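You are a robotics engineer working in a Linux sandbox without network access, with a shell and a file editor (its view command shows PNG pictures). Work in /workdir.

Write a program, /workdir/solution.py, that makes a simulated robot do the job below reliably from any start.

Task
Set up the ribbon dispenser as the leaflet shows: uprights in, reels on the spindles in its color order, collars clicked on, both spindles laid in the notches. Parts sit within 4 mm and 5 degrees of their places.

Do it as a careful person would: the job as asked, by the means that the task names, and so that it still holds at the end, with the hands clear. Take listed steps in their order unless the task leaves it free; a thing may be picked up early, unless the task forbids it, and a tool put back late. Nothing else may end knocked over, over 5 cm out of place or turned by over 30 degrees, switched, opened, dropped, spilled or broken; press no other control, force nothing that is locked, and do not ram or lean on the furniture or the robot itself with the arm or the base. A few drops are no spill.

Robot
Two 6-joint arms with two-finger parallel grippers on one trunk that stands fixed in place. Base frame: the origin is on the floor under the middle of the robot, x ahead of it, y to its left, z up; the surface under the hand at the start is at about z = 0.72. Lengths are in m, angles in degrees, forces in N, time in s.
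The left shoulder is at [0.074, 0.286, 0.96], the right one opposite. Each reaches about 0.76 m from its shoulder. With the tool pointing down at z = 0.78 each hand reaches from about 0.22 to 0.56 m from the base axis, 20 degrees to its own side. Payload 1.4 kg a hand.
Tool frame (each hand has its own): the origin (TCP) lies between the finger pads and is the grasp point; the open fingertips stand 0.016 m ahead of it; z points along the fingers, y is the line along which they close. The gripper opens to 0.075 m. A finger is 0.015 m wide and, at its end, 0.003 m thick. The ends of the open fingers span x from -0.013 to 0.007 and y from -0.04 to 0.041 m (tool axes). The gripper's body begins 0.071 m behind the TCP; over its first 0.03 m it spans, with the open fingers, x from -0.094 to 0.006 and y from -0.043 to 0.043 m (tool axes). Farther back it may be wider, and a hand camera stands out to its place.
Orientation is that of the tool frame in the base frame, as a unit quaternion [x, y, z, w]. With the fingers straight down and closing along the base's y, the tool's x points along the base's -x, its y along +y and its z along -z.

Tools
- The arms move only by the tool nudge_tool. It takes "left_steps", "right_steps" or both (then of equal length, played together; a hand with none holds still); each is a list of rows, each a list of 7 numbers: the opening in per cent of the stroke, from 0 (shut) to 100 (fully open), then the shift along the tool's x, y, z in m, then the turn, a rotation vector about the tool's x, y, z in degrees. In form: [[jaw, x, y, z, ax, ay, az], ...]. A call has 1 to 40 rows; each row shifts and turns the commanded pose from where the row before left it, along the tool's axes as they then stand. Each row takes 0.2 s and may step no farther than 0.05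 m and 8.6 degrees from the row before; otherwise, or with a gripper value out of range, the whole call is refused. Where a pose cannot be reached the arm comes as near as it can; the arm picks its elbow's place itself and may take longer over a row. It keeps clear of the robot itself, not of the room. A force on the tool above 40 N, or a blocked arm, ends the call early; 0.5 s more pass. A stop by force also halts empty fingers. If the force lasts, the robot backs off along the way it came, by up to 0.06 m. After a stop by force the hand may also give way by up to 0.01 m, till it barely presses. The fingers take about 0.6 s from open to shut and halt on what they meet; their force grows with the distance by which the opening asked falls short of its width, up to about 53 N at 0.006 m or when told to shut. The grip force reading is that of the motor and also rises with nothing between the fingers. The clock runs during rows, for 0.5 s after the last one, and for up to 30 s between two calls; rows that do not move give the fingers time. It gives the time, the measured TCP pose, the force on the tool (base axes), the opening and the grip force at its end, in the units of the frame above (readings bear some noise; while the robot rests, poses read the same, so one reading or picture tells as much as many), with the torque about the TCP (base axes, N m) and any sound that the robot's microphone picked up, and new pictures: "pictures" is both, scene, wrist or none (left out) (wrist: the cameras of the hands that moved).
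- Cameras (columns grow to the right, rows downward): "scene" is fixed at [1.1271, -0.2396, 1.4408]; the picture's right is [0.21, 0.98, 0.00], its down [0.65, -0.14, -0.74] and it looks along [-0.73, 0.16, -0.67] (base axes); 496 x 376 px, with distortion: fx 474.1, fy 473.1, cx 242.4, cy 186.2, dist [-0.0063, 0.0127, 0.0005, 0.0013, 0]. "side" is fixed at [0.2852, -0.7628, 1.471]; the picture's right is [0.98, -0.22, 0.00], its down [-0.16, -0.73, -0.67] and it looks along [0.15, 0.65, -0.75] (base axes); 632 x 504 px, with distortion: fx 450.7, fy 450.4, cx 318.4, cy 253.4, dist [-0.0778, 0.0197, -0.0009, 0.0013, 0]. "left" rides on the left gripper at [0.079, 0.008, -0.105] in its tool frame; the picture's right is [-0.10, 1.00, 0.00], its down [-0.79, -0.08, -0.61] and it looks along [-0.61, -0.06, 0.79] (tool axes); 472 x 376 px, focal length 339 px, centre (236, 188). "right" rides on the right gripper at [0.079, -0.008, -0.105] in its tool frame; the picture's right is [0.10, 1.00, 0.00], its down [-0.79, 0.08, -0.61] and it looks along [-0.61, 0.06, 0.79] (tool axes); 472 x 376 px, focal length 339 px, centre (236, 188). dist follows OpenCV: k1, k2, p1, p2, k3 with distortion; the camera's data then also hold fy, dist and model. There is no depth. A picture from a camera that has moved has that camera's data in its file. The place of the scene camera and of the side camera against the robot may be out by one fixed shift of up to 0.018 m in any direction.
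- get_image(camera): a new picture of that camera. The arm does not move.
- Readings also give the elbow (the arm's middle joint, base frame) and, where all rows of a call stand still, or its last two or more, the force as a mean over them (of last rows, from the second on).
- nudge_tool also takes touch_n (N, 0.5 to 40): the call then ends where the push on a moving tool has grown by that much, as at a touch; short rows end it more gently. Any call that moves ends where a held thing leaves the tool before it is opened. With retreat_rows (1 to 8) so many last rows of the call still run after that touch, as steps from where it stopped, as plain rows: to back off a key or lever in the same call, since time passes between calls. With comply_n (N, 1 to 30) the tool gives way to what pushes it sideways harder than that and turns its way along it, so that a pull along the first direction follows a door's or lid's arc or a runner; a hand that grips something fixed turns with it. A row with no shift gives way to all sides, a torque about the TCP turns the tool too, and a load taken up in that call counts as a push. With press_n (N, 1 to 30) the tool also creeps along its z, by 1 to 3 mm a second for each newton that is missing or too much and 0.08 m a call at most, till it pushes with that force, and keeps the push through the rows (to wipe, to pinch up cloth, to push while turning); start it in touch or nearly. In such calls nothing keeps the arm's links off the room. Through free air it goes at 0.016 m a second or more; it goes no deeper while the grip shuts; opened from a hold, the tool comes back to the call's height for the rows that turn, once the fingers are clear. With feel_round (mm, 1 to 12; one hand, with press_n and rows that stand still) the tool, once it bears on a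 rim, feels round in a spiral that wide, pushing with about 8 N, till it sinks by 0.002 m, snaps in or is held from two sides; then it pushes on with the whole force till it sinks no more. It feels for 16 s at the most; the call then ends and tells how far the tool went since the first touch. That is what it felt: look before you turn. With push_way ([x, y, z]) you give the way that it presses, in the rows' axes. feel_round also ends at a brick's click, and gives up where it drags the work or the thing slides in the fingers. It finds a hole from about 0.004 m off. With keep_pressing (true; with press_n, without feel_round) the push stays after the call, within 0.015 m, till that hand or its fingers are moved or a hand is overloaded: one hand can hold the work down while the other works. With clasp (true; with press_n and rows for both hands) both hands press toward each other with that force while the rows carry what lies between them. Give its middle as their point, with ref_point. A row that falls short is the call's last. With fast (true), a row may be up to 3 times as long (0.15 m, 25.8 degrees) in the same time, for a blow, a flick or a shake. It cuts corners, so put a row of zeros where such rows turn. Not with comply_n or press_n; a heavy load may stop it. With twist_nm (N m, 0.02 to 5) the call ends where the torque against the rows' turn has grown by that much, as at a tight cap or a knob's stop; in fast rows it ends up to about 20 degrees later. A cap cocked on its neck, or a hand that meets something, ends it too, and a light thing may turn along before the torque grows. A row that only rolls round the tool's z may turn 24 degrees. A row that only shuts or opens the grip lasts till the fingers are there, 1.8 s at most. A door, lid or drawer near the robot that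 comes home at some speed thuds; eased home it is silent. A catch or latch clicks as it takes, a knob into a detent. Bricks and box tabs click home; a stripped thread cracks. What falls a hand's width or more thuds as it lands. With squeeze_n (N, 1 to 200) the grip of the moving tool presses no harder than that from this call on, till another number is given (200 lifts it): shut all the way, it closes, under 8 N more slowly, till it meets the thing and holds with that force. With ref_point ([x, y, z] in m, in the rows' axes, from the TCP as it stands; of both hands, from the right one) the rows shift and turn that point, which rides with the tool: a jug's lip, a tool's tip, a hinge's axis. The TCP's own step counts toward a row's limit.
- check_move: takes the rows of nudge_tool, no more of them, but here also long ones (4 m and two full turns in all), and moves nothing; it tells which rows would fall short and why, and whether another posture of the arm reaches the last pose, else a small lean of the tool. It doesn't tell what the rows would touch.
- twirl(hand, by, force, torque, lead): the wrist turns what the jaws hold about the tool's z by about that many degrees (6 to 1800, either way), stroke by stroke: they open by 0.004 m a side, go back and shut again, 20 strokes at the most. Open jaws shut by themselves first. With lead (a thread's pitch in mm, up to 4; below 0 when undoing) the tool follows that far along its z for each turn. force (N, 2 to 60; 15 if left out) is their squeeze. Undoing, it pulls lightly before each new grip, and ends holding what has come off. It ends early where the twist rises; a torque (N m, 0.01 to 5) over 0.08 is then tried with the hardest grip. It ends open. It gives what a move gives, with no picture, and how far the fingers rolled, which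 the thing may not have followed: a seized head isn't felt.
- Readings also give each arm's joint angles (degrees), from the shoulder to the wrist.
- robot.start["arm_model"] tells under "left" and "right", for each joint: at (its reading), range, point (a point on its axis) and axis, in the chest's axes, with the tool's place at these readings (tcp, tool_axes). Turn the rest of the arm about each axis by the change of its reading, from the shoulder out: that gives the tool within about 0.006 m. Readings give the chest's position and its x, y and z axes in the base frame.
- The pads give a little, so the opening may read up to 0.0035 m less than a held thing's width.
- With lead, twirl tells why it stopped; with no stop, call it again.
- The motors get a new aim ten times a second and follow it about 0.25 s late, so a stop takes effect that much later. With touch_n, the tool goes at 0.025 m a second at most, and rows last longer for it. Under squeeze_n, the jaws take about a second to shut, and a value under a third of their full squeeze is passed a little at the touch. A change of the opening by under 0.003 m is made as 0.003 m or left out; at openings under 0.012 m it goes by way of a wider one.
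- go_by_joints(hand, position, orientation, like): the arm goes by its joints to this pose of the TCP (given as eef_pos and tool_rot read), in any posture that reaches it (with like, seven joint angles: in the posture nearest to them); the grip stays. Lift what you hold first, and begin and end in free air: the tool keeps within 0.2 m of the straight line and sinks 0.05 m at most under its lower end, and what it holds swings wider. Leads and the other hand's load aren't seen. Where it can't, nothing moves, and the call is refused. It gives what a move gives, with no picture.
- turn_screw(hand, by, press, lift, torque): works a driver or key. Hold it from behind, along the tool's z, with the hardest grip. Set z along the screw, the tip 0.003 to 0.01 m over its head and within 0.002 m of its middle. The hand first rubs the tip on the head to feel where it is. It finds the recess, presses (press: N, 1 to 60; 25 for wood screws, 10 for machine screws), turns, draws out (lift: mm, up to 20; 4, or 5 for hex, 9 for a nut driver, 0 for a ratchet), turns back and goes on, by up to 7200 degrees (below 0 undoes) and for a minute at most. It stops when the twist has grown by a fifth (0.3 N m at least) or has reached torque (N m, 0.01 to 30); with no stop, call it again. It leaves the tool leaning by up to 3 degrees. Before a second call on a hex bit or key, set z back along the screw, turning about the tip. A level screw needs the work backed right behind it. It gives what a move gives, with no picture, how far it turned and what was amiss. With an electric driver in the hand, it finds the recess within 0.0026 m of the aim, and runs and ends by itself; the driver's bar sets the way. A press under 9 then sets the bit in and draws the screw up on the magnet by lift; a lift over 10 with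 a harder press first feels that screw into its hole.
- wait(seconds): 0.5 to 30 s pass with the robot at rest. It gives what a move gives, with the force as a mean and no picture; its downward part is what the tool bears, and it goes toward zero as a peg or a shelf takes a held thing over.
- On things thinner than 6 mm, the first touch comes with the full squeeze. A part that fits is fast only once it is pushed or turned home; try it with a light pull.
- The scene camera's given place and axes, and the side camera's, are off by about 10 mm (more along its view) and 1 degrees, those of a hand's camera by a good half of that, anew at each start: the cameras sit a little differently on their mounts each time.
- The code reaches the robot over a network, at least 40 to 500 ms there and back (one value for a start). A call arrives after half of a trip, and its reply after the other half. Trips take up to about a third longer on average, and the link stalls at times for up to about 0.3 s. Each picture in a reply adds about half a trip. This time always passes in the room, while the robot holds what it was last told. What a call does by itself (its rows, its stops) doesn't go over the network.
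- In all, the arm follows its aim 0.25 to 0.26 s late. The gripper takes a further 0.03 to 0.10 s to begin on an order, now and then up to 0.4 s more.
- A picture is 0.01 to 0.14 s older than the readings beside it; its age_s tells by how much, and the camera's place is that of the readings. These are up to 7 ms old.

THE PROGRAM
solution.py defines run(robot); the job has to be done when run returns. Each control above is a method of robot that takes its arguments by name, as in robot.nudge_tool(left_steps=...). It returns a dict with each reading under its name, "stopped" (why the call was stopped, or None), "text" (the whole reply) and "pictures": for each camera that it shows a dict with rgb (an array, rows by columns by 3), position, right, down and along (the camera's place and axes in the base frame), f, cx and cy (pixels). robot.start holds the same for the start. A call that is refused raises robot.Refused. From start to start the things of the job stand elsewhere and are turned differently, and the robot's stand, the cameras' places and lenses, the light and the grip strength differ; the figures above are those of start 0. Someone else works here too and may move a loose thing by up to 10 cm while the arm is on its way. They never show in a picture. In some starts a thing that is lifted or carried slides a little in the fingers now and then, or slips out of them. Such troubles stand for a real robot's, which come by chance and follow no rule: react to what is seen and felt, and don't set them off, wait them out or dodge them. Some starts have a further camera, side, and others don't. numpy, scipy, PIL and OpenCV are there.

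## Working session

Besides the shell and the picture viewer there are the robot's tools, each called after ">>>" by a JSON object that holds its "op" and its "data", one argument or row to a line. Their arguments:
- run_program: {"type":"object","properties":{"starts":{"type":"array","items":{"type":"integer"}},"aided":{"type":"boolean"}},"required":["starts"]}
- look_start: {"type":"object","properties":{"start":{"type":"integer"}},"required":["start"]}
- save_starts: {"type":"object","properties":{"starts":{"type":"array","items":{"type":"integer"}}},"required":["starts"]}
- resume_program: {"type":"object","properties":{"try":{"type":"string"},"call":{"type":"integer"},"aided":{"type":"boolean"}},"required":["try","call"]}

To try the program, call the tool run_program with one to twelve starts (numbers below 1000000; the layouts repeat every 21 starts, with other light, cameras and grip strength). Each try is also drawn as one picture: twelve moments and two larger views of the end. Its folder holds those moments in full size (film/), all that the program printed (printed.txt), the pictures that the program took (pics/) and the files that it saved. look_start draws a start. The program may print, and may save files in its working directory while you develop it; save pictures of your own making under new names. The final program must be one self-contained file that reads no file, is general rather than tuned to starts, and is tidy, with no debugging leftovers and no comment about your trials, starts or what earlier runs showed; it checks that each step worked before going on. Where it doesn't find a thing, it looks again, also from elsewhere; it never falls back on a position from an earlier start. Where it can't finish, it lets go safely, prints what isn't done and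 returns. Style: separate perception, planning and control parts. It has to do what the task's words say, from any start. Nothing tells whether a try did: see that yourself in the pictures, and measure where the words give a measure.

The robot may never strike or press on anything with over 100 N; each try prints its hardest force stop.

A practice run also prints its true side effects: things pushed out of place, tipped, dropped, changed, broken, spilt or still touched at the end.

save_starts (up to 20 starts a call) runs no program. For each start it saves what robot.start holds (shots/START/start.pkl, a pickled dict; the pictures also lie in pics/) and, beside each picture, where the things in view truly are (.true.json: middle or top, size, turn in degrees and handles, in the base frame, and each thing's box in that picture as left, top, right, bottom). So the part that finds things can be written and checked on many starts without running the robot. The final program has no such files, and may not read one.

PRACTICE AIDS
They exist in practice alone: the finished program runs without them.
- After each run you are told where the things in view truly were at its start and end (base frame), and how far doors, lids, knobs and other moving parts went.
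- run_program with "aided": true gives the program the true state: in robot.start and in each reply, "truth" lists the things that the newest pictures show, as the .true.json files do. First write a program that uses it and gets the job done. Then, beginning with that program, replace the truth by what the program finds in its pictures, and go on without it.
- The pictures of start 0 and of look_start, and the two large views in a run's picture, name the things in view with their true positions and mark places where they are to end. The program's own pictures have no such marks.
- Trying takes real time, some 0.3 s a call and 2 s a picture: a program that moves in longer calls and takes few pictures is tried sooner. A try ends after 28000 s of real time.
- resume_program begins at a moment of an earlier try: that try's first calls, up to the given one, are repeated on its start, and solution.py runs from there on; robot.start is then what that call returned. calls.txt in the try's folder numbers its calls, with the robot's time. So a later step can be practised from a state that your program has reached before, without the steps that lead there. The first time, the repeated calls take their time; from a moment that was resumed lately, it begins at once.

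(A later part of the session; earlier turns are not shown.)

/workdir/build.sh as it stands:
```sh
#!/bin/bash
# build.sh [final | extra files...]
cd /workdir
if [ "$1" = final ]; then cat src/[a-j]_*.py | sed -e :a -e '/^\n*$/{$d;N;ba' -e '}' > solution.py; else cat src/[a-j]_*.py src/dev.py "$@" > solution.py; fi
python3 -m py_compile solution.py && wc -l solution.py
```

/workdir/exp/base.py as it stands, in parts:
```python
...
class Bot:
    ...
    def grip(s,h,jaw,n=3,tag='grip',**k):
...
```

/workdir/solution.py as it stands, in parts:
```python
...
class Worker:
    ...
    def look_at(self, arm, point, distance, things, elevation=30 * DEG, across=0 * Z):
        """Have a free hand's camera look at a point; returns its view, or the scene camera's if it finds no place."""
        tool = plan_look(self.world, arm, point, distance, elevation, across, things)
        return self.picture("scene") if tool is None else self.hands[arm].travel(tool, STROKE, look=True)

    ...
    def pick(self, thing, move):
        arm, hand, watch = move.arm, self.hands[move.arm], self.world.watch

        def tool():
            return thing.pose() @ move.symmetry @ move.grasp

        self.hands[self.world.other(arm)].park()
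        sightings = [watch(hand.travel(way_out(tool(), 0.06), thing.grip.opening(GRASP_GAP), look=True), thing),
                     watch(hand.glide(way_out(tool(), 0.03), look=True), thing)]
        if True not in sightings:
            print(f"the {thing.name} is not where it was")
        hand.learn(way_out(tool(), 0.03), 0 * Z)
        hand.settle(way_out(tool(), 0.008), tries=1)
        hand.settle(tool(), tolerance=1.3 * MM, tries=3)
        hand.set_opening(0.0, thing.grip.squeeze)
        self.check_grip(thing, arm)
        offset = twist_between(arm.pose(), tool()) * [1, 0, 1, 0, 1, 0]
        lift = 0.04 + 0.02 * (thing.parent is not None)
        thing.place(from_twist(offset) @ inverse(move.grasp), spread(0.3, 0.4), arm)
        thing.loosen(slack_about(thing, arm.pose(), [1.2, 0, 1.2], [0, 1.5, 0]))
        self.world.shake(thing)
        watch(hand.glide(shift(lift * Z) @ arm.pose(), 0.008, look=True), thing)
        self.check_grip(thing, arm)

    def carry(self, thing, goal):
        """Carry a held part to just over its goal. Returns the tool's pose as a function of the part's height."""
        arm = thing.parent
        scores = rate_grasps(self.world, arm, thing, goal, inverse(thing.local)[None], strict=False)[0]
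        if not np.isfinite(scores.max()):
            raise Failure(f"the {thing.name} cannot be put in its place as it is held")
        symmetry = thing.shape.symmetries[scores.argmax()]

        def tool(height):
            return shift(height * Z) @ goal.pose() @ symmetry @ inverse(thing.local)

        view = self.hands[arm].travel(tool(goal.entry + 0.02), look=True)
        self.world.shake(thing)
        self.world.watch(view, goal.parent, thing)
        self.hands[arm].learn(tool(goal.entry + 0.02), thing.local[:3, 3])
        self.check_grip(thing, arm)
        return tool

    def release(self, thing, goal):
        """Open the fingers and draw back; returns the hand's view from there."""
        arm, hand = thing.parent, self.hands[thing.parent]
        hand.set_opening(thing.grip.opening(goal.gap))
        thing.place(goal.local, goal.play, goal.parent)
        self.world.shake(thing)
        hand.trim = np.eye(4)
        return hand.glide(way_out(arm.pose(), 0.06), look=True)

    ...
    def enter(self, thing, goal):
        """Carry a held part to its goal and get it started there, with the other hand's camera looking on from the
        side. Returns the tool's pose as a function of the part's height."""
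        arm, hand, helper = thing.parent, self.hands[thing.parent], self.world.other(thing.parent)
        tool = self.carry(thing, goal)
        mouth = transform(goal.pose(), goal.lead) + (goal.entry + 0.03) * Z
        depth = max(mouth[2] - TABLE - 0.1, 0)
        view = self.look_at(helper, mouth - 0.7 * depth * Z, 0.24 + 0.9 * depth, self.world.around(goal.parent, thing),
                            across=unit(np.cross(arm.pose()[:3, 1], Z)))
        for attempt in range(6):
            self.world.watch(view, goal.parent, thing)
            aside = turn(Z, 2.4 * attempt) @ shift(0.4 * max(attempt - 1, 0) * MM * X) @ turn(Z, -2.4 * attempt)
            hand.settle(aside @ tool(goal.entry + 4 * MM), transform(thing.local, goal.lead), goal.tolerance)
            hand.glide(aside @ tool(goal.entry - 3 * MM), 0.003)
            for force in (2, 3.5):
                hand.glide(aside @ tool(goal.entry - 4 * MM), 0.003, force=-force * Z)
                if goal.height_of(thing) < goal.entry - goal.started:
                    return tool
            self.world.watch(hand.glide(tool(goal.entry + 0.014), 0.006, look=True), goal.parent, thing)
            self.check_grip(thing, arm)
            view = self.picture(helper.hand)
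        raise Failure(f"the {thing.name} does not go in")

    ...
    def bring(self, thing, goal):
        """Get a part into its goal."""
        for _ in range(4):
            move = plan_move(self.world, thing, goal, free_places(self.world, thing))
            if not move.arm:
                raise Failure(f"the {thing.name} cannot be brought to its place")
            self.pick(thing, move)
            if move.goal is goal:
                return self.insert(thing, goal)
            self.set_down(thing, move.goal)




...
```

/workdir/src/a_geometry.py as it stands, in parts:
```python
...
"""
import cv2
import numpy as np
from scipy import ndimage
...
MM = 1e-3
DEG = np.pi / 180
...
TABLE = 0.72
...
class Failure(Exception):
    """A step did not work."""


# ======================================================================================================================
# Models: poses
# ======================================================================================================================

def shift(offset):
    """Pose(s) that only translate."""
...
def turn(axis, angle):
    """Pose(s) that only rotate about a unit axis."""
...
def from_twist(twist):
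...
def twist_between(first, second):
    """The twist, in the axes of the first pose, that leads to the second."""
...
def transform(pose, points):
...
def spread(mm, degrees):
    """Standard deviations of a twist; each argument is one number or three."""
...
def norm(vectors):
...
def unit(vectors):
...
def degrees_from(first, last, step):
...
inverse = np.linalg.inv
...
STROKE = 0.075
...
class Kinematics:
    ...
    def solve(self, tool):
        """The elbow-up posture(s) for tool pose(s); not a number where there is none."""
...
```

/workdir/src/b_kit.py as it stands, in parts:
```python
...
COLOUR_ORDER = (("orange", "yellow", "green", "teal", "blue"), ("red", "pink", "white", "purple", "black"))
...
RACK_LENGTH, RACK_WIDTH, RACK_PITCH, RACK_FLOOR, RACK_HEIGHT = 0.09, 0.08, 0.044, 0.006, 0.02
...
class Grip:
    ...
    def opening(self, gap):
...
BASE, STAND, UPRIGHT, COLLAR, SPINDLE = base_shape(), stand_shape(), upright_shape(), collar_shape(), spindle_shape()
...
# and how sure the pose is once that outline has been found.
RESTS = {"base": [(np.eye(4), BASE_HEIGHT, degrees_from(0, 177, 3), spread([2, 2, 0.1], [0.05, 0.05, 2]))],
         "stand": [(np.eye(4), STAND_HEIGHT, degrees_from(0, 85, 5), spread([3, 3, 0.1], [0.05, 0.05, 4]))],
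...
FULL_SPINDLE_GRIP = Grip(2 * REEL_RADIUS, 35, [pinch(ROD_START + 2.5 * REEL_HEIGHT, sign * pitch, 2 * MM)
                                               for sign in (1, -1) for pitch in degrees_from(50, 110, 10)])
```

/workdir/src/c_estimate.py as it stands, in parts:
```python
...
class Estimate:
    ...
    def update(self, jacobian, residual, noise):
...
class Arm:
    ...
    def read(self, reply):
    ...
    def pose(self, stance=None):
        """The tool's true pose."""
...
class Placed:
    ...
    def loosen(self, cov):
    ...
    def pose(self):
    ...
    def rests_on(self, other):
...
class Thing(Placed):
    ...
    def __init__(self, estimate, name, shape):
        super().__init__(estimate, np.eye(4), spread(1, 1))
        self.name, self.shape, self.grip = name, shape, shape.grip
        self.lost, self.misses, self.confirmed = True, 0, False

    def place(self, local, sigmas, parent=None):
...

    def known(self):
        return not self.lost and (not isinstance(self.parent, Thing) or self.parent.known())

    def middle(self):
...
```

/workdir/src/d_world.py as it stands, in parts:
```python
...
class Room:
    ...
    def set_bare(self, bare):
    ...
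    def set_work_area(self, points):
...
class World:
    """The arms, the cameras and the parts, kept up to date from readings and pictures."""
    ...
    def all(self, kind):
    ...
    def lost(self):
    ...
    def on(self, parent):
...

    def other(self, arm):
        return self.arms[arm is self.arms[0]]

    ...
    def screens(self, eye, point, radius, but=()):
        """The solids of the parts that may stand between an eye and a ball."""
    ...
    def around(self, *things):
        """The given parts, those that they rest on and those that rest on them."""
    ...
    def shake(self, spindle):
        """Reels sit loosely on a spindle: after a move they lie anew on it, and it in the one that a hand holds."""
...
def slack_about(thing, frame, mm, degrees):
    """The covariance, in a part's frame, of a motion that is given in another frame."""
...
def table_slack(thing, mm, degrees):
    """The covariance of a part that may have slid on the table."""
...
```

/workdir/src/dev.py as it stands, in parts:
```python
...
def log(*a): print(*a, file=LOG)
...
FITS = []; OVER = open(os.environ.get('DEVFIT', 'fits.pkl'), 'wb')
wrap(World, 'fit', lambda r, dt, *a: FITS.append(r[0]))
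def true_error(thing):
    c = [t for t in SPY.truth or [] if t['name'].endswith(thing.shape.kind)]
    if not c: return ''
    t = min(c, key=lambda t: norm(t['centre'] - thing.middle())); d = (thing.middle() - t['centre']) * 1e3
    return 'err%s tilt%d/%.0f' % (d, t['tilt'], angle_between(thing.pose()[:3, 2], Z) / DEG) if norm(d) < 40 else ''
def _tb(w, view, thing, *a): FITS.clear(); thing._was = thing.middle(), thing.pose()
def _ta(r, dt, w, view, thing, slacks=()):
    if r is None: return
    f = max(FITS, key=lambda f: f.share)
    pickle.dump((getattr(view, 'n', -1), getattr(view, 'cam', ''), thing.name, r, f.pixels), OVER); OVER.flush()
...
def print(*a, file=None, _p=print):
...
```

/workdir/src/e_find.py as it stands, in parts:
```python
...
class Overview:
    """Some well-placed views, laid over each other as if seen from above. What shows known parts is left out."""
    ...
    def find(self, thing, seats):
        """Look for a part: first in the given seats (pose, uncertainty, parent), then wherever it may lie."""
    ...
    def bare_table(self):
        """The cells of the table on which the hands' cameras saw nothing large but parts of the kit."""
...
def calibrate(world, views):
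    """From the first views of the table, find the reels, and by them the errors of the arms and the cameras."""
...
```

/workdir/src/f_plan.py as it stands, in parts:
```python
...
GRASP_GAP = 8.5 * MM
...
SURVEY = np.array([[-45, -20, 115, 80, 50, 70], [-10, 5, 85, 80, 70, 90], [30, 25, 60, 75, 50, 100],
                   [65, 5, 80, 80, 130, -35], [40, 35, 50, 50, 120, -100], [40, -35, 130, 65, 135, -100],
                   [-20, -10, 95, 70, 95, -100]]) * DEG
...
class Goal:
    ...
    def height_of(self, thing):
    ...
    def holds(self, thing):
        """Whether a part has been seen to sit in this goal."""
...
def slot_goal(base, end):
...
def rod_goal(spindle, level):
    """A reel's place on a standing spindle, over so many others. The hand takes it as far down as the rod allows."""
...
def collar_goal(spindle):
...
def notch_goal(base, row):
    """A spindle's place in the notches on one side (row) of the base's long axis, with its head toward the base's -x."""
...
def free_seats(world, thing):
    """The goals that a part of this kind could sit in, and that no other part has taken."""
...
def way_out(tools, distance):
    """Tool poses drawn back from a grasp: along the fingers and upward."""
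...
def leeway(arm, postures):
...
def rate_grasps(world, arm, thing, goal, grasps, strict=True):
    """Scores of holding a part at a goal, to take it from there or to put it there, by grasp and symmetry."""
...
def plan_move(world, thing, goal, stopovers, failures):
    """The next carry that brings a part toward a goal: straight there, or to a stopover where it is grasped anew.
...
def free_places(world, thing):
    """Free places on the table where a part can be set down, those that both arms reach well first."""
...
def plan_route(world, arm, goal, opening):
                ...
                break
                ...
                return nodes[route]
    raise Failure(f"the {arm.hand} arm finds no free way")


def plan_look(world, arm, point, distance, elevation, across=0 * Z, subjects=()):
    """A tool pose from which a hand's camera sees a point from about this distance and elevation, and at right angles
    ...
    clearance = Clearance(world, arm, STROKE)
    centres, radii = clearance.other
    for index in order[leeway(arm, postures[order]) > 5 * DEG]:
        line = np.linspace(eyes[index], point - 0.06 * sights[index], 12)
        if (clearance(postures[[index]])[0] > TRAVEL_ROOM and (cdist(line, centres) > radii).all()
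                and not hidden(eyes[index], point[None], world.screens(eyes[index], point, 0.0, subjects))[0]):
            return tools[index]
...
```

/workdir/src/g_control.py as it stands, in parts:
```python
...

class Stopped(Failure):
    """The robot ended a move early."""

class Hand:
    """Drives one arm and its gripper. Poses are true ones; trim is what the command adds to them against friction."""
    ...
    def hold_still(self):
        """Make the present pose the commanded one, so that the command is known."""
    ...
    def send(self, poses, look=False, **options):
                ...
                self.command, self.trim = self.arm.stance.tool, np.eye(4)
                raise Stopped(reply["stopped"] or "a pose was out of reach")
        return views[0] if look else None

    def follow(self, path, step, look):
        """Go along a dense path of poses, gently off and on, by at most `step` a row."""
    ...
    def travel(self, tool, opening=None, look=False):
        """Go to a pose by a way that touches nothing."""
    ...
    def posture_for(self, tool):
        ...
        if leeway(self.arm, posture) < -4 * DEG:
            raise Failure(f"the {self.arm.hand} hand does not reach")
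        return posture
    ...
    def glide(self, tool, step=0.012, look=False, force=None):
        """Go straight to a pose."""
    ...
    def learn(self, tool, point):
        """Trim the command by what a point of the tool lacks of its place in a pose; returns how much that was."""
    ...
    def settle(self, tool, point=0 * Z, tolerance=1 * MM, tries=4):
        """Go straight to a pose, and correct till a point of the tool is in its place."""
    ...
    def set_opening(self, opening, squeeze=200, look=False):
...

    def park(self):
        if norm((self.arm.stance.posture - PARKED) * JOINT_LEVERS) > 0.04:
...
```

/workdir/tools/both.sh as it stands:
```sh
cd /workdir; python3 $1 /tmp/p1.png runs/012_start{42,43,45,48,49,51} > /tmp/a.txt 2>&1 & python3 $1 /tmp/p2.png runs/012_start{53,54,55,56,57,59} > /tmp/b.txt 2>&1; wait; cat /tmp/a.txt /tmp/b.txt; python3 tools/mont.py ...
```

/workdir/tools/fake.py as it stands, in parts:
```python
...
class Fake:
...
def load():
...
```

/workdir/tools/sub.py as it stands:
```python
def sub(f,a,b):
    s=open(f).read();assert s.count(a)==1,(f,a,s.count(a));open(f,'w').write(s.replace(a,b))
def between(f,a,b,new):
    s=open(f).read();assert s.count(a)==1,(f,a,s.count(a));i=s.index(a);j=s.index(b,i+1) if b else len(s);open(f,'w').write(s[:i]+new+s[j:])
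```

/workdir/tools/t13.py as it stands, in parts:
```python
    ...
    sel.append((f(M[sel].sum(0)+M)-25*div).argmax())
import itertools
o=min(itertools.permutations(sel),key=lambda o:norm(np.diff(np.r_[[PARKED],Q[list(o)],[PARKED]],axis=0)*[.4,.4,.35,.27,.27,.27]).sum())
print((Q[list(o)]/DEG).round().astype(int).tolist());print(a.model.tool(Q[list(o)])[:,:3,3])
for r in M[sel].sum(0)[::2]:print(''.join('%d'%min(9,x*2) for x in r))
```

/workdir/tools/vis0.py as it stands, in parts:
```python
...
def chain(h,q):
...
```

```bash
cd /workdir && cat > src/h_work.py <<'E'
# ======================================================================================================================
# Control: looking round
# ======================================================================================================================

class Lookout:
    """Moves the cameras, to find parts and to make sure of them."""

    def __init__(self, robot, world, hands):
        self.robot, self.world, self.hands = robot, world, hands

    def park_both(self):
        for arm in sorted(self.world.arms, key=lambda arm: -arm.pose()[2, 3]):
            self.hands[arm].park()

    def picture(self, camera):
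        return self.world.read(self.robot.get_image(camera=camera))[0]

    def look_at(self, arm, point, distance, things=(), elevation=30 * DEG, across=0 * Z):
        """Have a free hand's camera look at a point; returns its view, or the scene camera's if it finds no place."""
        tool = plan_look(self.world, arm, point, distance, elevation, across, things)
        try:
            return self.picture("scene") if tool is None else self.hands[arm].travel(tool, STROKE, look=True)
        except NoWay:
            return self.picture("scene")

    def look_round(self, points, distance, things=(), elevation=60 * DEG):
        """Views of some points from both hands, first from the nearer one."""
        for arm in sorted(self.world.arms, key=lambda arm: norm(points - arm.model.root).min()):
            self.hands[self.world.other(arm)].park()
            for point in points[norm((points - arm.model.root)[:, :2]) < 0.75]:
                view = self.look_at(arm, point, distance, things, elevation)
                self.world.watch(view, *things)
                yield view

    def survey(self):
        """Look over the whole table, and find the kit and what else stands there."""
        world = self.world
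        self.park_both()
        fixed, views = [self.picture(name) for name in world.fixed_cameras], []
        for arm, hand in self.hands.items():
            views += [hand.travel(arm.model.tool(posture), look=True) for posture in SURVEY]
            hand.park()
        calibrate(world, views + fixed)
        overview = Overview(world, views + fixed)
        self.find_lost(overview, but=SPINDLE)
        world.place_rack()
        world.room.set_bare(overview.bare_table())
        self.find_lost(overview)
        self.search()
        world.room.set_work_area(np.array([thing.middle() for thing in world.kit]))

    def find_lost(self, overview, but=None):
        for thing in self.world.lost():
            if thing.shape is not but:
                overview.find(thing, [(goal.seat, goal.play, goal.parent) for goal in free_seats(self.world, thing)])

    def search(self):
        """Find the lost parts: near where they were last, else anywhere on the table."""
        for thing in self.world.lost():
            if thing.lost and thing.last_seen is not None:
                spot = np.r_[thing.last_seen[:2], TABLE]
                self.find_lost(Overview(self.world, list(self.look_round(spot + [0.05 * X, -0.05 * X], 0.36))))
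        for distance, elevation in ((0.34, 70 * DEG), (0.42, 40 * DEG)):
            if self.world.lost():
                self.find_lost(Overview(self.world, list(self.look_round(SEARCH_POINTS, distance, (), elevation))))
        if self.world.lost():
            raise Failure("cannot find the " + ", the ".join(thing.name for thing in self.world.lost()))

    def make_sure_of(self, thing):
        """Look at a part till it shows where it is supposed to be; if it does not, it is lost."""
        thing.confirmed = False
        distance = 0.22 + thing.shape.radius
        for elevation in (35 * DEG, 65 * DEG):
            if any(thing.confirmed for _ in self.look_round(thing.middle()[None], distance, [thing], elevation)):
                return
        thing.lose()

    def clear_doubts(self):
        """Make sure of all parts that have not shown where they should have."""
        for thing in self.world.kit:
            if thing.known() and (thing.misses >= 2 or not thing.confirmed):
                self.make_sure_of(thing)
        self.search()


# ======================================================================================================================
# Control: handling parts
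# ======================================================================================================================

class Worker:
    """Picks parts up and puts them in place."""

    def __init__(self, robot):
        self.world = World(robot.start)
        self.hands = {arm: Hand(robot, self.world, arm) for arm in self.world.arms}
        self.lookout = Lookout(robot, self.world, self.hands)

    def pick(self, thing, move):
        arm, hand, watch = move.arm, self.hands[move.arm], self.world.watch

        def tool():
            return thing.pose() @ move.symmetry @ move.grasp

        self.hands[self.world.other(arm)].park()
        planned = tool()
        sightings = [watch(hand.travel(way_out(tool(), 0.06), thing.grip.opening(GRASP_GAP), look=True), thing),
                     watch(hand.glide(way_out(tool(), 0.03), look=True), thing)]
        if True not in sightings:
            thing.confirmed = False
            raise Failure(f"the {thing.name} is not where it was")
        if norm(tool()[:3, 3] - planned[:3, 3]) > 8 * MM:
            raise Failure(f"the {thing.name} has been moved")
        hand.learn(way_out(tool(), 0.03), 0 * Z)
        hand.settle(way_out(tool(), 0.008), tries=1)
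        hand.settle(tool(), tolerance=1.3 * MM, tries=3)
        hand.set_opening(0.0, thing.grip.squeeze)
        offset = twist_between(arm.pose(), tool()) * [1, 0, 1, 0, 1, 0]
        lift = 0.04 + 0.02 * (thing.parent is not None)
        thing.place(from_twist(offset) @ inverse(move.grasp), spread(0.3, 0.4), arm)
        thing.loosen(slack_about(thing, arm.pose(), [1.2, 0, 1.2], [0, 1.5, 0]))
        thing.loosen(np.diag(spread([0, 0, 3], 0) ** 2) * (thing.grip is SPINDLE.grip))
        self.world.shake(thing)
        hand.check_grip()
        watch(hand.glide(shift(lift * Z) @ arm.pose(), 0.008, look=True), thing)

    def rate_goal(self, thing, goal):
        return rate_grasps(self.world, thing.parent, thing, goal, inverse(thing.local)[None], strict=False)[0]

    def carry(self, thing, goal):
        """Carry a held part to just over its goal. Returns the tool's pose as a function of the part's height."""
        hand, scores = self.hands[thing.parent], self.rate_goal(thing, goal)
        if not np.isfinite(scores.max()):
            raise Failure(f"the {thing.name} cannot be put in its place as it is held")
        symmetry = thing.shape.symmetries[scores.argmax()]

        def tool(height):
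            return shift(height * Z) @ goal.pose() @ symmetry @ inverse(thing.local)

        view = hand.travel(tool(goal.entry + 0.02), look=True)
        self.world.shake(thing)
        self.world.watch(view, goal.parent, thing)
        hand.learn(tool(goal.entry + 0.02), thing.local[:3, 3])
        return tool

    def release(self, thing, goal):
        """Open the fingers and draw back; returns the hand's view from there."""
        arm, hand = thing.parent, self.hands[thing.parent]
        thing.place(goal.seat, goal.play, goal.parent)
        self.world.shake(thing)
        hand.set_opening(thing.grip.opening(goal.gap))
        hand.trim = np.eye(4)
        return hand.glide(way_out(arm.pose(), 0.06), look=True)

    def set_down(self, thing, goal):
        hand, tool = self.hands[thing.parent], self.carry(thing, goal)
        hand.settle(tool(6 * MM), tries=1)
        hand.glide(tool(-1 * MM), 0.004)
        view = self.release(thing, goal)
        thing.loosen(table_slack(thing, 2, 2))
        self.world.watch(view, thing)

    def enter(self, thing, goal):
        """Carry a held part to its goal and get it started there, with the other hand's camera looking on from the
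        side. Returns the tool's pose as a function of the part's height."""
        arm, hand, helper = thing.parent, self.hands[thing.parent], self.world.other(thing.parent)
        tool = self.carry(thing, goal)
        mouth = transform(goal.pose(), goal.lead) + (goal.entry + 0.03) * Z
        depth = max(mouth[2] - TABLE - 0.1, 0)
        view = self.lookout.look_at(helper, mouth - 0.7 * depth * Z, 0.24 + 0.9 * depth, [goal.parent, thing],
                                    across=unit(np.cross(arm.pose()[:3, 1], Z)))
        for attempt in range(6):
            self.world.watch(view, goal.parent, thing)
            if any(other.misses >= 2 for other in self.world.kit if goal.parent.rests_on(other) and other.parent is None):
                raise Failure(f"the {goal.parent.name} is not where it was")
            aside = turn(Z, 2.4 * attempt) @ shift(0.4 * max(attempt - 1, 0) * MM * X) @ turn(Z, -2.4 * attempt)
            hand.settle(aside @ tool(goal.entry + 4 * MM), transform(thing.local, goal.lead), goal.tolerance)
            hand.glide(aside @ tool(goal.entry - 3 * MM), 0.003)
            for force in (2, 3.5):
                hand.glide(aside @ tool(goal.entry - 4 * MM), 0.003, force=-force * Z)
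                if goal.height_of(thing) < goal.entry - goal.started:
                    return tool
            self.world.watch(hand.glide(tool(goal.entry + 0.014), 0.006, look=True), goal.parent, thing)
            view = self.lookout.picture(helper.hand)
        raise Failure(f"the {thing.name} does not go in")

    def insert(self, thing, goal):
        """Put a held part in its goal, press it home and see how it sits there."""
        arm, hand = thing.parent, self.hands[thing.parent]
        tool = self.enter(thing, goal)
        hand.heard = ""
        for force in goal.forces:
            hand.glide(tool(0), 0.007, force=-force * Z)
            if hand.heard:
                break
        if goal.forces[-1]:
            hand.glide(tool(0))
        self.world.watch(self.release(thing, goal), thing)
        self.world.watch(self.lookout.picture(self.world.other(arm).hand), thing)

    def free_hands(self):
        """After a failure, take the hands away from the work, and put down what they still hold."""
        for arm, hand in self.hands.items():
            for thing in self.world.on(arm):
                if not hand.grips(thing):
                    thing.lose()
        for arm, hand in self.hands.items():
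            for thing in self.world.on(arm):
                hand.back_off(shift(0.03 * Z) @ arm.pose())
                self.hands[self.world.other(arm)].park()
                places = [] if thing.shape.kind in ("reel", "collar") else free_seats(self.world, thing)
                for place in itertools.chain(free_places(self.world, thing), places):
                    if np.isfinite(self.rate_goal(thing, place).max()):
                        return (self.insert if place.parent else self.set_down)(thing, place)
                raise Failure(f"there is no place to put the {thing.name} down")
        for arm, hand in self.hands.items():
            if hand.opening == 0:
                hand.set_opening(min(arm.stance.opening + 0.015, STROKE))
                hand.back_off(way_out(arm.pose(), 0.05))

    def bring(self, thing, goal):
        """Get a part into its goal and see it sit there, trying again after failures."""
        failures = []
        for _ in range(12):
            try:
                self.free_hands()
                self.lookout.clear_doubts()
                if goal.holds(thing):
                    return
                move = plan_move(self.world, thing, goal, free_places(self.world, thing), len(failures))
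                if not move.arm:
                    raise Failure(f"the {thing.name} cannot be brought to its place")
                self.pick(thing, move)
                (self.insert if move.goal.parent else self.set_down)(thing, move.goal)
            except Failure as failure:
                failures.append(str(failure))
                print("Setback:", failure)
                if failures.count(failures[-1]) >= 4:
                    raise
        raise Failure(f"the {thing.name} does not come to sit in its place")


E
cat > src/i_job.py <<'E'
# ======================================================================================================================
# The job
# ======================================================================================================================

def put_uprights_in(worker, _):
    base = worker.world.all("base")[0]
    uprights = sorted(worker.world.all("upright"), key=lambda upright: upright.middle()[0])
    for end in (1, -1):
        goal = slot_goal(base, end)
        upright = max(uprights, key=lambda upright: (goal.holds(upright), upright.parent is None))
        worker.bring(upright, goal)


def put_reels_on(worker, spindles):
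    world = worker.world
    for spindle, colours in zip(spindles, COLOUR_ORDER):
        if spindle.parent is None:
            worker.bring(spindle, min(free_seats(world, spindle), key=lambda goal: goal.pose()[0, 3]))
        for level, colour in enumerate(colours):
            worker.bring(world.reels[colour], rod_goal(spindle, level))


def click_collars_on(worker, spindles):
    for spindle, collar in zip(spindles, worker.world.all("collar")):
        worker.bring(collar, collar_goal(spindle))
        spindle.grip = FULL_SPINDLE_GRIP


def lay_spindles_in(worker, spindles):
    for spindle, row in zip(spindles, (1, -1)):
        worker.bring(spindle, notch_goal(worker.world.all("base")[0], row))


STAGES = {"uprights in": put_uprights_in, "reels on the spindles": put_reels_on,
          "collars clicked on": click_collars_on, "spindles laid in the notches": lay_spindles_in}


def run(robot):
    worker, left_to_do = Worker(robot), list(STAGES)
    try:
        for hand in worker.hands.values():
            hand.hold_still()
        worker.lookout.survey()
        spindles = sorted(worker.world.all("spindle"), key=lambda spindle: spindle.middle()[0])
        for name, stage in STAGES.items():
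            stage(worker, spindles)
            left_to_do.remove(name)
    except Failure as failure:
        print(f"Stopped, because {failure}. Not done: {'; '.join(left_to_do)}.")
    for withdraw in (worker.free_hands, worker.lookout.park_both):
        try:
            withdraw()
        except Failure as failure:
            print(f"Could not withdraw, because {failure}.")
    if not left_to_do:
        print("The dispenser is set up.")
E
cat > /tmp/ed.py <<'E'
import sys;sys.path.insert(0,'tools')
from sub import *
a,c,d,e,f,g,h=['src/'+n+'.py' for n in 'a_geometry c_estimate d_world e_find f_plan g_control h_work'.split()]
sub(a,'import cv2\n','import itertools\n\nimport cv2\n')
sub(a,'''    """A step did not work."""
''','''    """A step did not work."""


class NoWay(Failure):
    """An arm cannot get to a pose; it has not moved."""
''')
sub(f,'raise Failure(f"the {arm.hand} arm finds','raise NoWay(f"the {arm.hand} arm finds')
sub(g,'raise Failure(f"the {self.arm.hand} hand does not','raise NoWay(f"the {self.arm.hand} hand does not')
sub(f,'world.screens(eyes[index], point, 0.0, subjects)','world.screens(eyes[index], point, 0.0, watched)')
sub(f,'    centres, radii = clearance.other\n','    (centres, radii), watched = clearance.other, world.around(*subjects)\n')
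sub(c,'self.lost, self.misses, self.confirmed = True, 0, False\n','self.lost, self.misses, self.confirmed, self.last_seen = True, 0, False, None\n')
sub(c,'    def known(self):','''    def lose(self):
        self.place(self.pose(), self.sigmas)
        self.lost, self.last_seen = True, self.middle()

    def known(self):''')
sub(d,'    def other(self, arm):','''    def place_rack(self):
        """Uprights that stand side by side stand in their rack."""
        first, second = self.all("upright")
        if first.known() and second.known() and abs(norm(first.middle() - second.middle()) - RACK_PITCH) < 0.01:
            self.rack.place(shift((second.middle() - first.middle()) / 2 - RACK_FLOOR * Z) @ first.pose(), spread(1, 1))

    def other(self, arm):''')
between(g,'class Stopped(Failure):','class Hand:','')
sub(g,'''                raise Stopped(reply["stopped"] or "a pose was out of reach")
''','''                raise Failure(f"the {self.arm.hand} hand was stopped" if reply["stopped"] else "a pose was out of reach")
            self.check_grip()
''')
sub(g,'    def follow(self','''    def grips(self, thing):
        return abs(self.arm.stance.opening - thing.grip.width + 1.5 * MM) < 4.5 * MM

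    def check_grip(self):
        for thing in self.world.on(self.arm):
            if not self.grips(thing):
                raise Failure(f"the {thing.name} is not between the fingers")

    def follow(self''')
sub(g,'    def park(self):','''    def back_off(self, tool):
        """Go straight to a pose, if it is within reach."""
        if leeway(self.arm, self.arm.model.solve(tool)) > -3 * DEG:
            self.trim = np.eye(4)
            self.glide(tool)

    def park(self):''')
# base keeps its sense
sub('src/b_kit.py','BASE_HEIGHT, degrees_from(0, 177, 3), spread','BASE_HEIGHT, degrees_from(-180, -3, 3), spread')
sub('src/dev.py',"def _tb(w, view, thing, *a): FITS.clear()","def _tb(w, view, thing, *a): FITS.clear(); TR.clear()")
sub('src/dev.py',"    f = max(FITS, key","    if TR: return log('    trace', thing.name, r, '%.2f' % TR[-1], 'moved', (thing.middle() - thing._was[0]) * 1e3, true_error(thing))\n    f = max(FITS, key")
sub('src/dev.py',"def true_error","TR = []\nwrap(None, 'trace_spindle', lambda r, dt, *a: TR.append(r[1]))\nwrap(Overview, 'evidence', lambda r, dt, o, t: log('  EVID', t.name, t.middle() * 1e3, '%.2f' % r, true_error(t)))\nwrap(Lookout, 'make_sure_of', None, lambda l, t: log('SURE?', t.name, t.misses, t.confirmed))\nwrap(Thing, 'lose', None, lambda t: log('LOST', t.name))\nwrap(Worker, 'bring', lambda r, dt, w, t, g: log('DONE', t.name, twist_between(g.seat @ shift(t.shape.middle), t.local @ shift(t.shape.middle)) / spread(1, 1)))\ndef true_error")
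E
python3 /tmp/ed.py && ./build.sh && cat > tools/ideal.py <<'E'
"""ideal.py RUN... : recorded survey, then the whole job with ideal kinematics and sight"""
from fake import *
import time
for run in [os.path.abspath(a) for a in sys.argv[1:] if a.startswith('runs')]:
    n=run.split('start')[-1];os.environ.update(DEVLOG='dev%s.txt'%n,DEVPKL='/dev/null',DEVFIT='/dev/null')
    G=load();f=Fake(run,G,22);L=G['Lookout'];old=L.survey;t0=time.time()
    def survey(s):
        old(s);G['log']('SURVEYED %.0fs'%(time.time()-t0))
        def watch(w,view,*sub):
            for t in w.kit:t.confirmed,t.misses=True,0
            return True
        G['World'].watch=watch;G['Hand'].grips=lambda *a:True
        if os.environ.get('STOP'):raise End
    L.survey=survey;print(n,end=': ')
    try:G['run'](f)
    except End:print()
    sys.stdout.flush()
E
sed -i 's/; python3 tools\/mont.py v\/a.jpg/; [ -n "$NOPIC" ] || python3 tools\/mont.py v\/a.jpg/' tools/both.sh; time NOPIC=1 timeout 550 bash tools/both.sh tools/ideal.py | cut -c1-200
```

```text
2081 solution.py
42: Setback: the right arm finds no free way
Setback: the right arm finds no free way
Setback: the right arm finds no free way
Setback: the right arm finds no free way
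Setback: the right arm finds no free way
The dispenser is set up.
43: The dispenser is set up.
45: Setback: the orange reel cannot be brought to its place
Setback: the orange reel cannot be brought to its place
Setback: the orange reel cannot be brought to its place
Setback: the orange reel cannot be brought to its place
Stopped, because the orange reel cannot be brought to its place. Not done: reels on the spindles; collars clicked on; spindles laid in the notches.
48: Setback: the left hand does not reach
Setback: the left hand does not reach
Setback: the left hand does not reach
Setback: the left hand does not reach
Stopped, because the left hand does not reach. Not done: reels on the spindles; collars clicked on; spindles laid in the notches.
49: The dispenser is set up.
51: Setback: the upright cannot be brought to its place
Setback: the upright cannot be brought to its place
Setback: the upright cannot be brought to its place
Setback: the upright cannot be brought to its place
Stopped, because the upright cannot be brought to its place. Not done: uprights in; reels on the spindles; collars clicked on; spindles laid in the notches.
53: Setback: the right arm finds no free way
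Setback: the collar cannot be brought to its place
Setback: the collar cannot be brought to its place
Setback: the collar cannot be brought to its place
Setback: the collar cannot be brought to its place
Stopped, because the collar cannot be brought to its place. Not done: collars clicked on; spindles laid in the notches.
54: Setback: the orange reel cannot be brought to its place
Setback: the orange reel cannot be brought to its place
Setback: the orange reel cannot be brought to its place
Setback: the orange reel cannot be brought to its place
Stopped, because the orange reel cannot be brought to its place. Not done: reels on the spindles; collars clicked on; spindles laid in the notches.
55: The dispenser is set up.
56: Setback: the upright cannot be brought to its place
Setback: the upright cannot be brought to its place
Setback: the upright cannot be brought to its place
Setback: the upright cannot be brought to its place
Stopped, because the upright cannot be brought to its place. Not done: uprights in; reels on the spindles; collars clicked on; spindles laid in the notches.
57: Setback: the spindle cannot be brought to its place
Setback: the spindle cannot be brought to its place
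Setback: the spindle cannot be brought to its place
Setback: the spindle cannot be brought to its place
Stopped, because the spindle cannot be brought to its place. Not done: reels on the spindles; collars clicked on; spindles laid in the notches.
59: Setback: the upright cannot be brought to its place
Setback: the upright cannot be brought to its place
Setback: the upright cannot be brought to its place
Setback: the upright cannot be brought to its place
Stopped, because the upright cannot be brought to its place. Not done: uprights in; reels on the spindles; collars clicked on; spindles laid in the notches.
real	5m0.209s
user	8m11.100s
sys	0m7.245s
```

>>> {"op": "run_program", "data": {
  "starts": [43,49],
  "aided": true
}}

```text
start 43: the program ran to its end; ended at 1148 s after 394 calls; force stops 0; side effects: none; picture: runs/013_start43/film.png
truly, at the start (base frame, m): ribbon dispenser base middle [0.597, -0.017, 0.731], turned 89.0 degrees; notched upright middle [0.293, 0.235, 0.765], turned -95.0 degrees; notched upright middle [0.337, 0.232, 0.765], turned -95.0 degrees; ribbon spindle middle [0.581, 0.299, 0.731], turned 117.0 degrees; satin reel middle [0.259, -0.004, 0.733], turned 65.0 degrees; satin reel middle [0.639, -0.201, 0.733], turned 79.0 degrees; satin reel middle [0.518, -0.196, 0.733], turned 176.0 degrees; satin reel middle [0.379, -0.194, 0.733], turned -155.0 degrees; satin reel middle [0.573, -0.297, 0.733], turned -38.0 degrees; ribbon spindle middle [0.421, 0.118, 0.731], turned -73.0 degrees; satin reel middle [0.446, -0.307, 0.733], turned -80.0 degrees; satin reel middle [0.348, -0.075, 0.733], turned -106.0 degrees; satin reel middle [0.281, -0.185, 0.733], turned 150.0 degrees; satin reel middle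 [0.285, 0.105, 0.733], turned -87.0 degrees; satin reel middle [0.316, -0.359, 0.733], turned 41.0 degrees; spindle collar middle [0.46, -0.076, 0.726], turned -57.0 degrees
truly, at the end (base frame, m): ribbon dispenser base middle [0.597, -0.017, 0.731], turned 89.0 degrees; notched upright middle [0.596, -0.1, 0.765], turned 179.0 degrees; notched upright middle [0.599, 0.067, 0.765], turned -1.0 degrees; ribbon spindle middle [0.545, 0.195, 0.822], turned 119.0 degrees; satin reel middle [0.546, 0.195, 0.767], turned 125.0 degrees; satin reel middle [0.546, 0.195, 0.793], turned 169.0 degrees; satin reel middle [0.545, 0.196, 0.819], turned -93.0 degrees; satin reel middle [0.545, 0.195, 0.845], turned -111.0 degrees; satin reel middle [0.546, 0.195, 0.871], turned 67.0 degrees; ribbon spindle middle [0.425, 0.195, 0.822], turned 165.0 degrees; satin reel middle [0.425, 0.196, 0.767], turned 73.0 degrees; satin reel middle [0.424, 0.196, 0.793], turned -76.0 degrees; satin reel middle [0.426, 0.195, 0.819], turned -165.0 degrees; satin reel middle [0.425, 0.195, 0.845], turned -54.0 degrees; satin reel middle [0.426, 0.194, 0.871], turned 162.0 degrees; spindle collar middle [0.46, -0.076, 0.726], turned -57.0 degrees
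Setback: the spindle has been moved
Setback: the collar is not where it was
Setback: the collar is not where it was
Setback: the collar is not where it was
Setback: the collar is not where it was
Stopped, because the collar is not where it was. Not done: collars clicked on; spindles laid in the notches.

start 49: the program ran to its end; ended at 1397 s after 518 calls; force stops 0; side effects: none; picture: runs/013_start49/film.png
truly, at the start (base frame, m): ribbon dispenser base middle [0.596, -0.028, 0.731], turned 86.0 degrees; notched upright middle [0.295, 0.236, 0.765], turned -95.0 degrees; notched upright middle [0.339, 0.231, 0.765], turned -95.0 degrees; ribbon spindle middle [0.236, 0.201, 0.731], turned -4.0 degrees; satin reel middle [0.355, -0.025, 0.733], turned 90.0 degrees; satin reel middle [0.564, -0.302, 0.733], turned 149.0 degrees; satin reel middle [0.539, -0.204, 0.733], turned 83.0 degrees; satin reel middle [0.285, -0.218, 0.733], turned -96.0 degrees; satin reel middle [0.648, -0.255, 0.733], turned 179.0 degrees; ribbon spindle middle [0.585, 0.125, 0.731], turned 91.0 degrees; satin reel middle [0.374, -0.167, 0.733], turned 43.0 degrees; satin reel middle [0.252, -0.044, 0.733], turned -23.0 degrees; satin reel middle [0.401, -0.299, 0.733], turned 123.0 degrees; satin reel middle [0.405, 0.111, 0.733], turned 4.0 degrees; satin reel middle [0.309, -0.364, 0.733], turned -165.0 degrees; spindle collar middle [0.43, 0.326, 0.726], turned 97.0 degrees
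truly, at the end (base frame, m): ribbon dispenser base middle [0.596, -0.028, 0.731], turned 86.0 degrees; notched upright middle [0.59, -0.111, 0.765], turned 176.0 degrees; notched upright middle [0.602, 0.056, 0.765], turned -4.0 degrees; ribbon spindle middle [0.635, -0.029, 0.786], turned -4.0 degrees; satin reel middle [0.562, 0.032, 0.784], turned -4.0 degrees; satin reel middle [0.561, 0.006, 0.784], turned 176.0 degrees; satin reel middle [0.559, -0.021, 0.784], turned -2.0 degrees; satin reel middle [0.558, -0.048, 0.784], turned 176.0 degrees; satin reel middle [0.555, -0.075, 0.784], turned 176.0 degrees; ribbon spindle middle [0.559, -0.023, 0.786], turned -4.0 degrees; satin reel middle [0.639, 0.026, 0.784], turned -4.0 degrees; satin reel middle [0.637, 0.0, 0.784], turned 176.0 degrees; satin reel middle [0.635, -0.026, 0.784], turned 176.0 degrees; satin reel middle [0.633, -0.054, 0.785], turned 176.0 degrees; satin reel middle [0.631, -0.08, 0.784], turned -4.0 degrees; spindle collar middle [0.554, -0.094, 0.786], turned -4.0 degrees
Setback: the spindle has been moved
Setback: the collar is not where it was
Setback: the collar is not where it was
Setback: the collar is not where it was
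The dispenser is set up.
```

```bash
cd /tmp/fk && for n in 42 45 48 51 53 54 56 57 59; do echo == $n; grep -E "PLAN" dev$n.txt | uniq -w 40 | tail -2 | cut -c1-110; done; grep PLAN dev43.txt | cut -c1-110
```

```text
== 42
  PLAN spindle at [421.2 143.5 821.4] -0.42 0.1s right pitch -50 h94 direct
  PLAN spindle at [541.1 143.8 821.4] -0.63 0.2s right pitch 80 h93 direct
== 45
  PLAN spindle at [320.  100.  730.9] -0.20 0.3s right pitch 80 h132 direct
  PLAN orange reel at [657.4 -56.  733. ] -inf 0.0s
== 48
  PLAN blue reel at [ 312.2 -175.7  733. ] -0.00 0.2s left pitch 38 h20 direct
  PLAN spindle at [681.4 157.5 734.5] -2.03 2.0s left pitch -70 h88 [437.  221.4 738. ]
== 51
  PLAN upright at [282.5 186.9 765. ] -0.20 0.0s right pitch 20 h60 direct
  PLAN upright at [326.6 191.2 765. ] -inf 0.4s
== 53
  PLAN collar at [ 394.4 -209.4  726. ] -0.03 0.2s right pitch 30 h21 direct
  PLAN collar at [613.8 -65.2 726. ] -inf 0.0s
== 54
  PLAN spindle at [391.6 142.3 733.5] -0.23 0.4s right pitch 60 h136 direct
  PLAN orange reel at [738.4 -79.7 733. ] -inf 0.0s
== 56
  PLAN upright at [370.5 236.4 765. ] -inf 0.2s
== 57
  PLAN blue reel at [ 259.1 -311.7  733. ] -0.03 0.1s left pitch 45 h20 direct
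  PLAN spindle at [626.4  51.2 732. ] -inf 0.2s
== 59
  PLAN upright at [297.3 215.4 765. ] -inf 0.3s
  PLAN upright at [289.8 237.5 765. ] -0.30 0.0s right pitch 30 h60 direct
  PLAN upright at [334.  233.8 765. ] -0.43 0.0s left pitch 30 h60 direct
  PLAN spindle at [420.1 122.  730.9] -0.33 0.2s left pitch -60 h73 direct
  PLAN orange reel at [ 445.2 -304.1  733. ] -0.77 0.5s right pitch 45 h20 direct
  PLAN yellow reel at [346.5 -72.7 733. ] -0.00 0.3s left pitch 38 h20 direct
  PLAN green reel at [ 279.2 -182.7  733. ] -0.00 0.2s left pitch 38 h20 direct
  PLAN teal reel at [282.5 107.3 733. ] -0.04 0.3s left pitch 23 h21 direct
  PLAN blue reel at [ 315.1 -357.2  732.9] -0.49 0.1s right pitch 45 h20 direct
  PLAN spindle at [579.1 304.9 731.8] -0.70 0.5s left pitch 100 h69 [236. -90. 738.]
  PLAN spindle at [330.  -90.  730.9] -0.05 0.2s right pitch 90 h130 direct
  PLAN red reel at [256.7  -1.5 733. ] -0.02 0.2s left pitch 30 h21 direct
  PLAN pink reel at [ 637.4 -198.2  733. ] -0.61 0.4s right pitch 30 h21 [270.  -0. 720.]
  PLAN pink reel at [270.  -0. 733.] -0.01 0.2s left pitch 30 h21 direct
  PLAN white reel at [ 516.9 -193.2  733.1] -0.61 0.5s right pitch 7 h20 [270.  -0. 720.]
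  PLAN white reel at [270.  -0. 733.] -0.01 0.3s left pitch 30 h21 direct
  PLAN purple reel at [ 377.6 -191.5  733. ] -0.01 0.2s left pitch 30 h21 direct
  PLAN black reel at [ 572.4 -294.   733. ] -0.61 0.4s right pitch 15 h21 [270.  -0. 720.]
  PLAN black reel at [270.  -0. 733.] -0.00 0.2s left pitch 38 h20 direct
  PLAN collar at [458.1 -74.1 726. ] -0.01 0.3s left pitch 23 h21 direct
  PLAN collar at [338.3  14.1 726. ] -0.00 0.2s left pitch 23 h21 direct
  PLAN spindle at [422.1 197.6 821.5] -0.74 0.2s right pitch 80 h93 [235.7  -0.  746.4]
  PLAN spindle at [330.   -0.  746.4] -0.11 0.1s left pitch 110 h92 direct
  PLAN spindle at [542.1 198.2 821.4] -0.25 0.1s left pitch 80 h93 direct
```

```bash
cd /workdir && grep -n -E "collar|click" runs/013_start49/dev.txt | grep -v EVID | cut -c1-130 | sed -n '14,60p'; grep -n -B1 "see collar False" runs/013_start43/dev.txt | tail -5 | cut -c1-120
```

```text
835:  PLAN collar at [270.7  40.5 726. ] -0.00 0.2s left pitch 23 h21 direct
838:    see collar False 0.47(1.7) 0.50(0.6) 0.50(0.4) n90 moved [0. 0. 0.] 0.0d 
840:    see collar False 0.47(1.5) 0.47(0.5) 0.47(0.4) n90 moved [0. 0. 0.] 0.0d 
841:PRINT Setback: the collar is not where it was
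842:SURE? collar 2 False
844:    see collar True 0.55(1.6) 0.90(3.4) n89 moved [0.1 2.2 0. ] 0.0d 
845:  PLAN collar at [270.8  42.7 726. ] -0.00 0.3s left pitch 23 h21 direct
847:    see collar True 0.55(1.2) 0.52(0.6) 0.50(0.4) n90 moved [ 0.5 -1.   0. ] 0.0d 
849:    see collar False 0.45(0.9) 0.45(0.4) 0.45(0.4) n90 moved [0. 0. 0.] 0.0d 
857:    see collar True 0.88(3.1) n64 moved [-0.9  1.6  1.6] 1.4d 
859:    see collar True 0.79(1.2) 0.79(1.2) 0.79(1.0) n64 moved [-0.4  0.2  0.3] 0.2d 
877:  HEIGHT collar [-2.7  0.9 -8.9]
888:    see collar True 0.87(5.6) 0.87(5.3) 0.89(4.5) 0.89(2.3) n84 moved [-6.3  2.6  3.8] 2.0d 
891:    see collar True 0.45(1.2) 0.85(5.5) 0.93(4.4) n60 moved [ 4.8 -1.9 -5.6] 2.0d 
892:DONE collar [-1.1  0.5 -2.1  1.7 -1.6  0. ]
893:  PLAN collar at [429.4 323.4 726. ] -0.00 0.1s left pitch 23 h21 direct
896:    see collar False 0.52(0.9) 0.52(0.4) 0.52(0.4) n90 moved [0. 0. 0.] 0.0d err[-0.6 -2.6 -0. ] tilt0/0
898:    see collar False 0.48(0.6) 0.52(0.4) 0.48(0.5) n90 moved [0. 0. 0.] 0.0d err[-0.5 -2.6 -0. ] tilt0/0
899:PRINT Setback: the collar is not where it was
900:SURE? collar 2 False
902:    see collar True 0.60(0.5) 0.58(0.4) 0.60(0.4) n88 moved [-0.1 -0.  -0. ] 0.0d err[-0.6 -2.6 -0. ] tilt0/0
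903:  PLAN collar at [429.4 323.4 726. ] -0.00 0.1s left pitch 23 h21 direct
905:    see collar False 0.53(1.0) 0.53(0.4) 0.53(0.4) n90 moved [0. 0. 0.] 0.0d err[-0.6 -2.6 -0. ] tilt0/0
907:    see collar False 0.53(1.3) 0.55(0.6) 0.50(0.5) n90 moved [0. 0. 0.] 0.0d err[-0.6 -2.6 -0. ] tilt0/0
908:PRINT Setback: the collar is not where it was
909:SURE? collar 2 False
911:    see collar True 0.58(1.3) 0.58(0.6) 0.58(0.6) n88 moved [ 0.   0.2 -0. ] 0.0d err[-0.6 -2.4 -0. ] tilt0/0
912:  PLAN collar at [429.4 323.6 726. ] -0.19 0.2s left pitch 23 h21 direct
914:    see collar True 0.55(0.7) 0.55(0.5) 0.57(0.5) n90 moved [-0.  -0.1 -0. ] 0.0d err[-0.6 -2.5 -0. ] tilt0/0
916:    see collar False 0.43(0.8) 0.48(0.5) 0.45(0.5) n90 moved [0. 0. 0.] 0.0d err[-0.6 -2.4 -0. ] tilt0/0
924:    see collar True 0.79(3.0) 0.81(2.3) 0.81(1.3) n63 moved [-0.3  0.2  2.4] 1.9d err[-2.4 -2.4  1.4] tilt0/1
926:    see collar True 0.71(1.5) 0.79(1.3) 0.76(0.7) n63 moved [-0.6  0.2  0.5] 0.1d err[-2.6 -2.2  2.5] tilt1/0
943:  HEIGHT collar [ 2.5 -1.6  1.6]
945:  HEIGHT collar [ 3.  -1.6  1.6]
947:    see collar True 0.76(0.8) 0.76(0.6) 0.76(0.4) n63 moved [-0.2  0.1  0.2] 0.0d err[-3.  -2.2  2.4] tilt2/1
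965:  HEIGHT collar [ 2.1 -0.4  2.8]
967:  HEIGHT collar [ 3.2 -0.7  2.3]
969:    see collar True 0.79(0.9) 0.81(0.8) 0.81(0.5) n63 moved [-0.2  0.1  0.1] 0.0d err[-3.4 -2.7  2.5] tilt2/0
989:  HEIGHT collar [ 1.8 -0.9  1.9]
991:  HEIGHT collar [ 1.7 -0.8  2. ]
993:    see collar True 0.76(0.9) 0.79(0.8) 0.79(0.5) n63 moved [-0.2  0.1  0.1] 0.1d err[-3.3 -2.3  2.6] tilt2/0
1011:  HEIGHT collar [2.1 0.5 2.5]
1013:  HEIGHT collar [4.1 0.3 2.5]
1015:    see collar True 0.81(0.8) 0.83(0.6) 0.83(0.4) n63 moved [-0.1  0.   0.1] 0.0d err[-3.9 -2.7  2.5] tilt2/0
1033:  HEIGHT collar [-3.1  0.5 -6.3]
1044:    see collar True 0.54(2.1) 0.69(3.6) 0.85(5.2) 0.82(2.7) n82 moved [-3.2  1.7  2.1] 3.1d err[-2.8 -2.4  3.9] tilt0/3
1047:    see collar True 0.86(4.0) n64 moved [ 2.1 -0.8 -2.8] 1.0d err[-0.7 -3.1  1.2] tilt0/3
--
929-#392 t1140 l nu 20 [438.6 -61.9 807. ] F [-0.7  2.4  0.8] w46.5 g0 PIC
930:    see collar False 0.45(0.8) 0.48(0.5) 0.48(0.4) n89 moved [0. 0. 0.] 0.0d err[-2.1  2.3 -0. ] tilt0/0
931-#393 t1142 l nu 6 [444.5 -70.8 780.3] F [-1.9  2.7  1.5] w46.5 g0 PIC
932:    see collar False 0.43(0.7) 0.38(0.4) 0.42(0.4) n89 moved [0. 0. 0.] 0.0d err[-2.1  2.3 -0. ] tilt0/0
```

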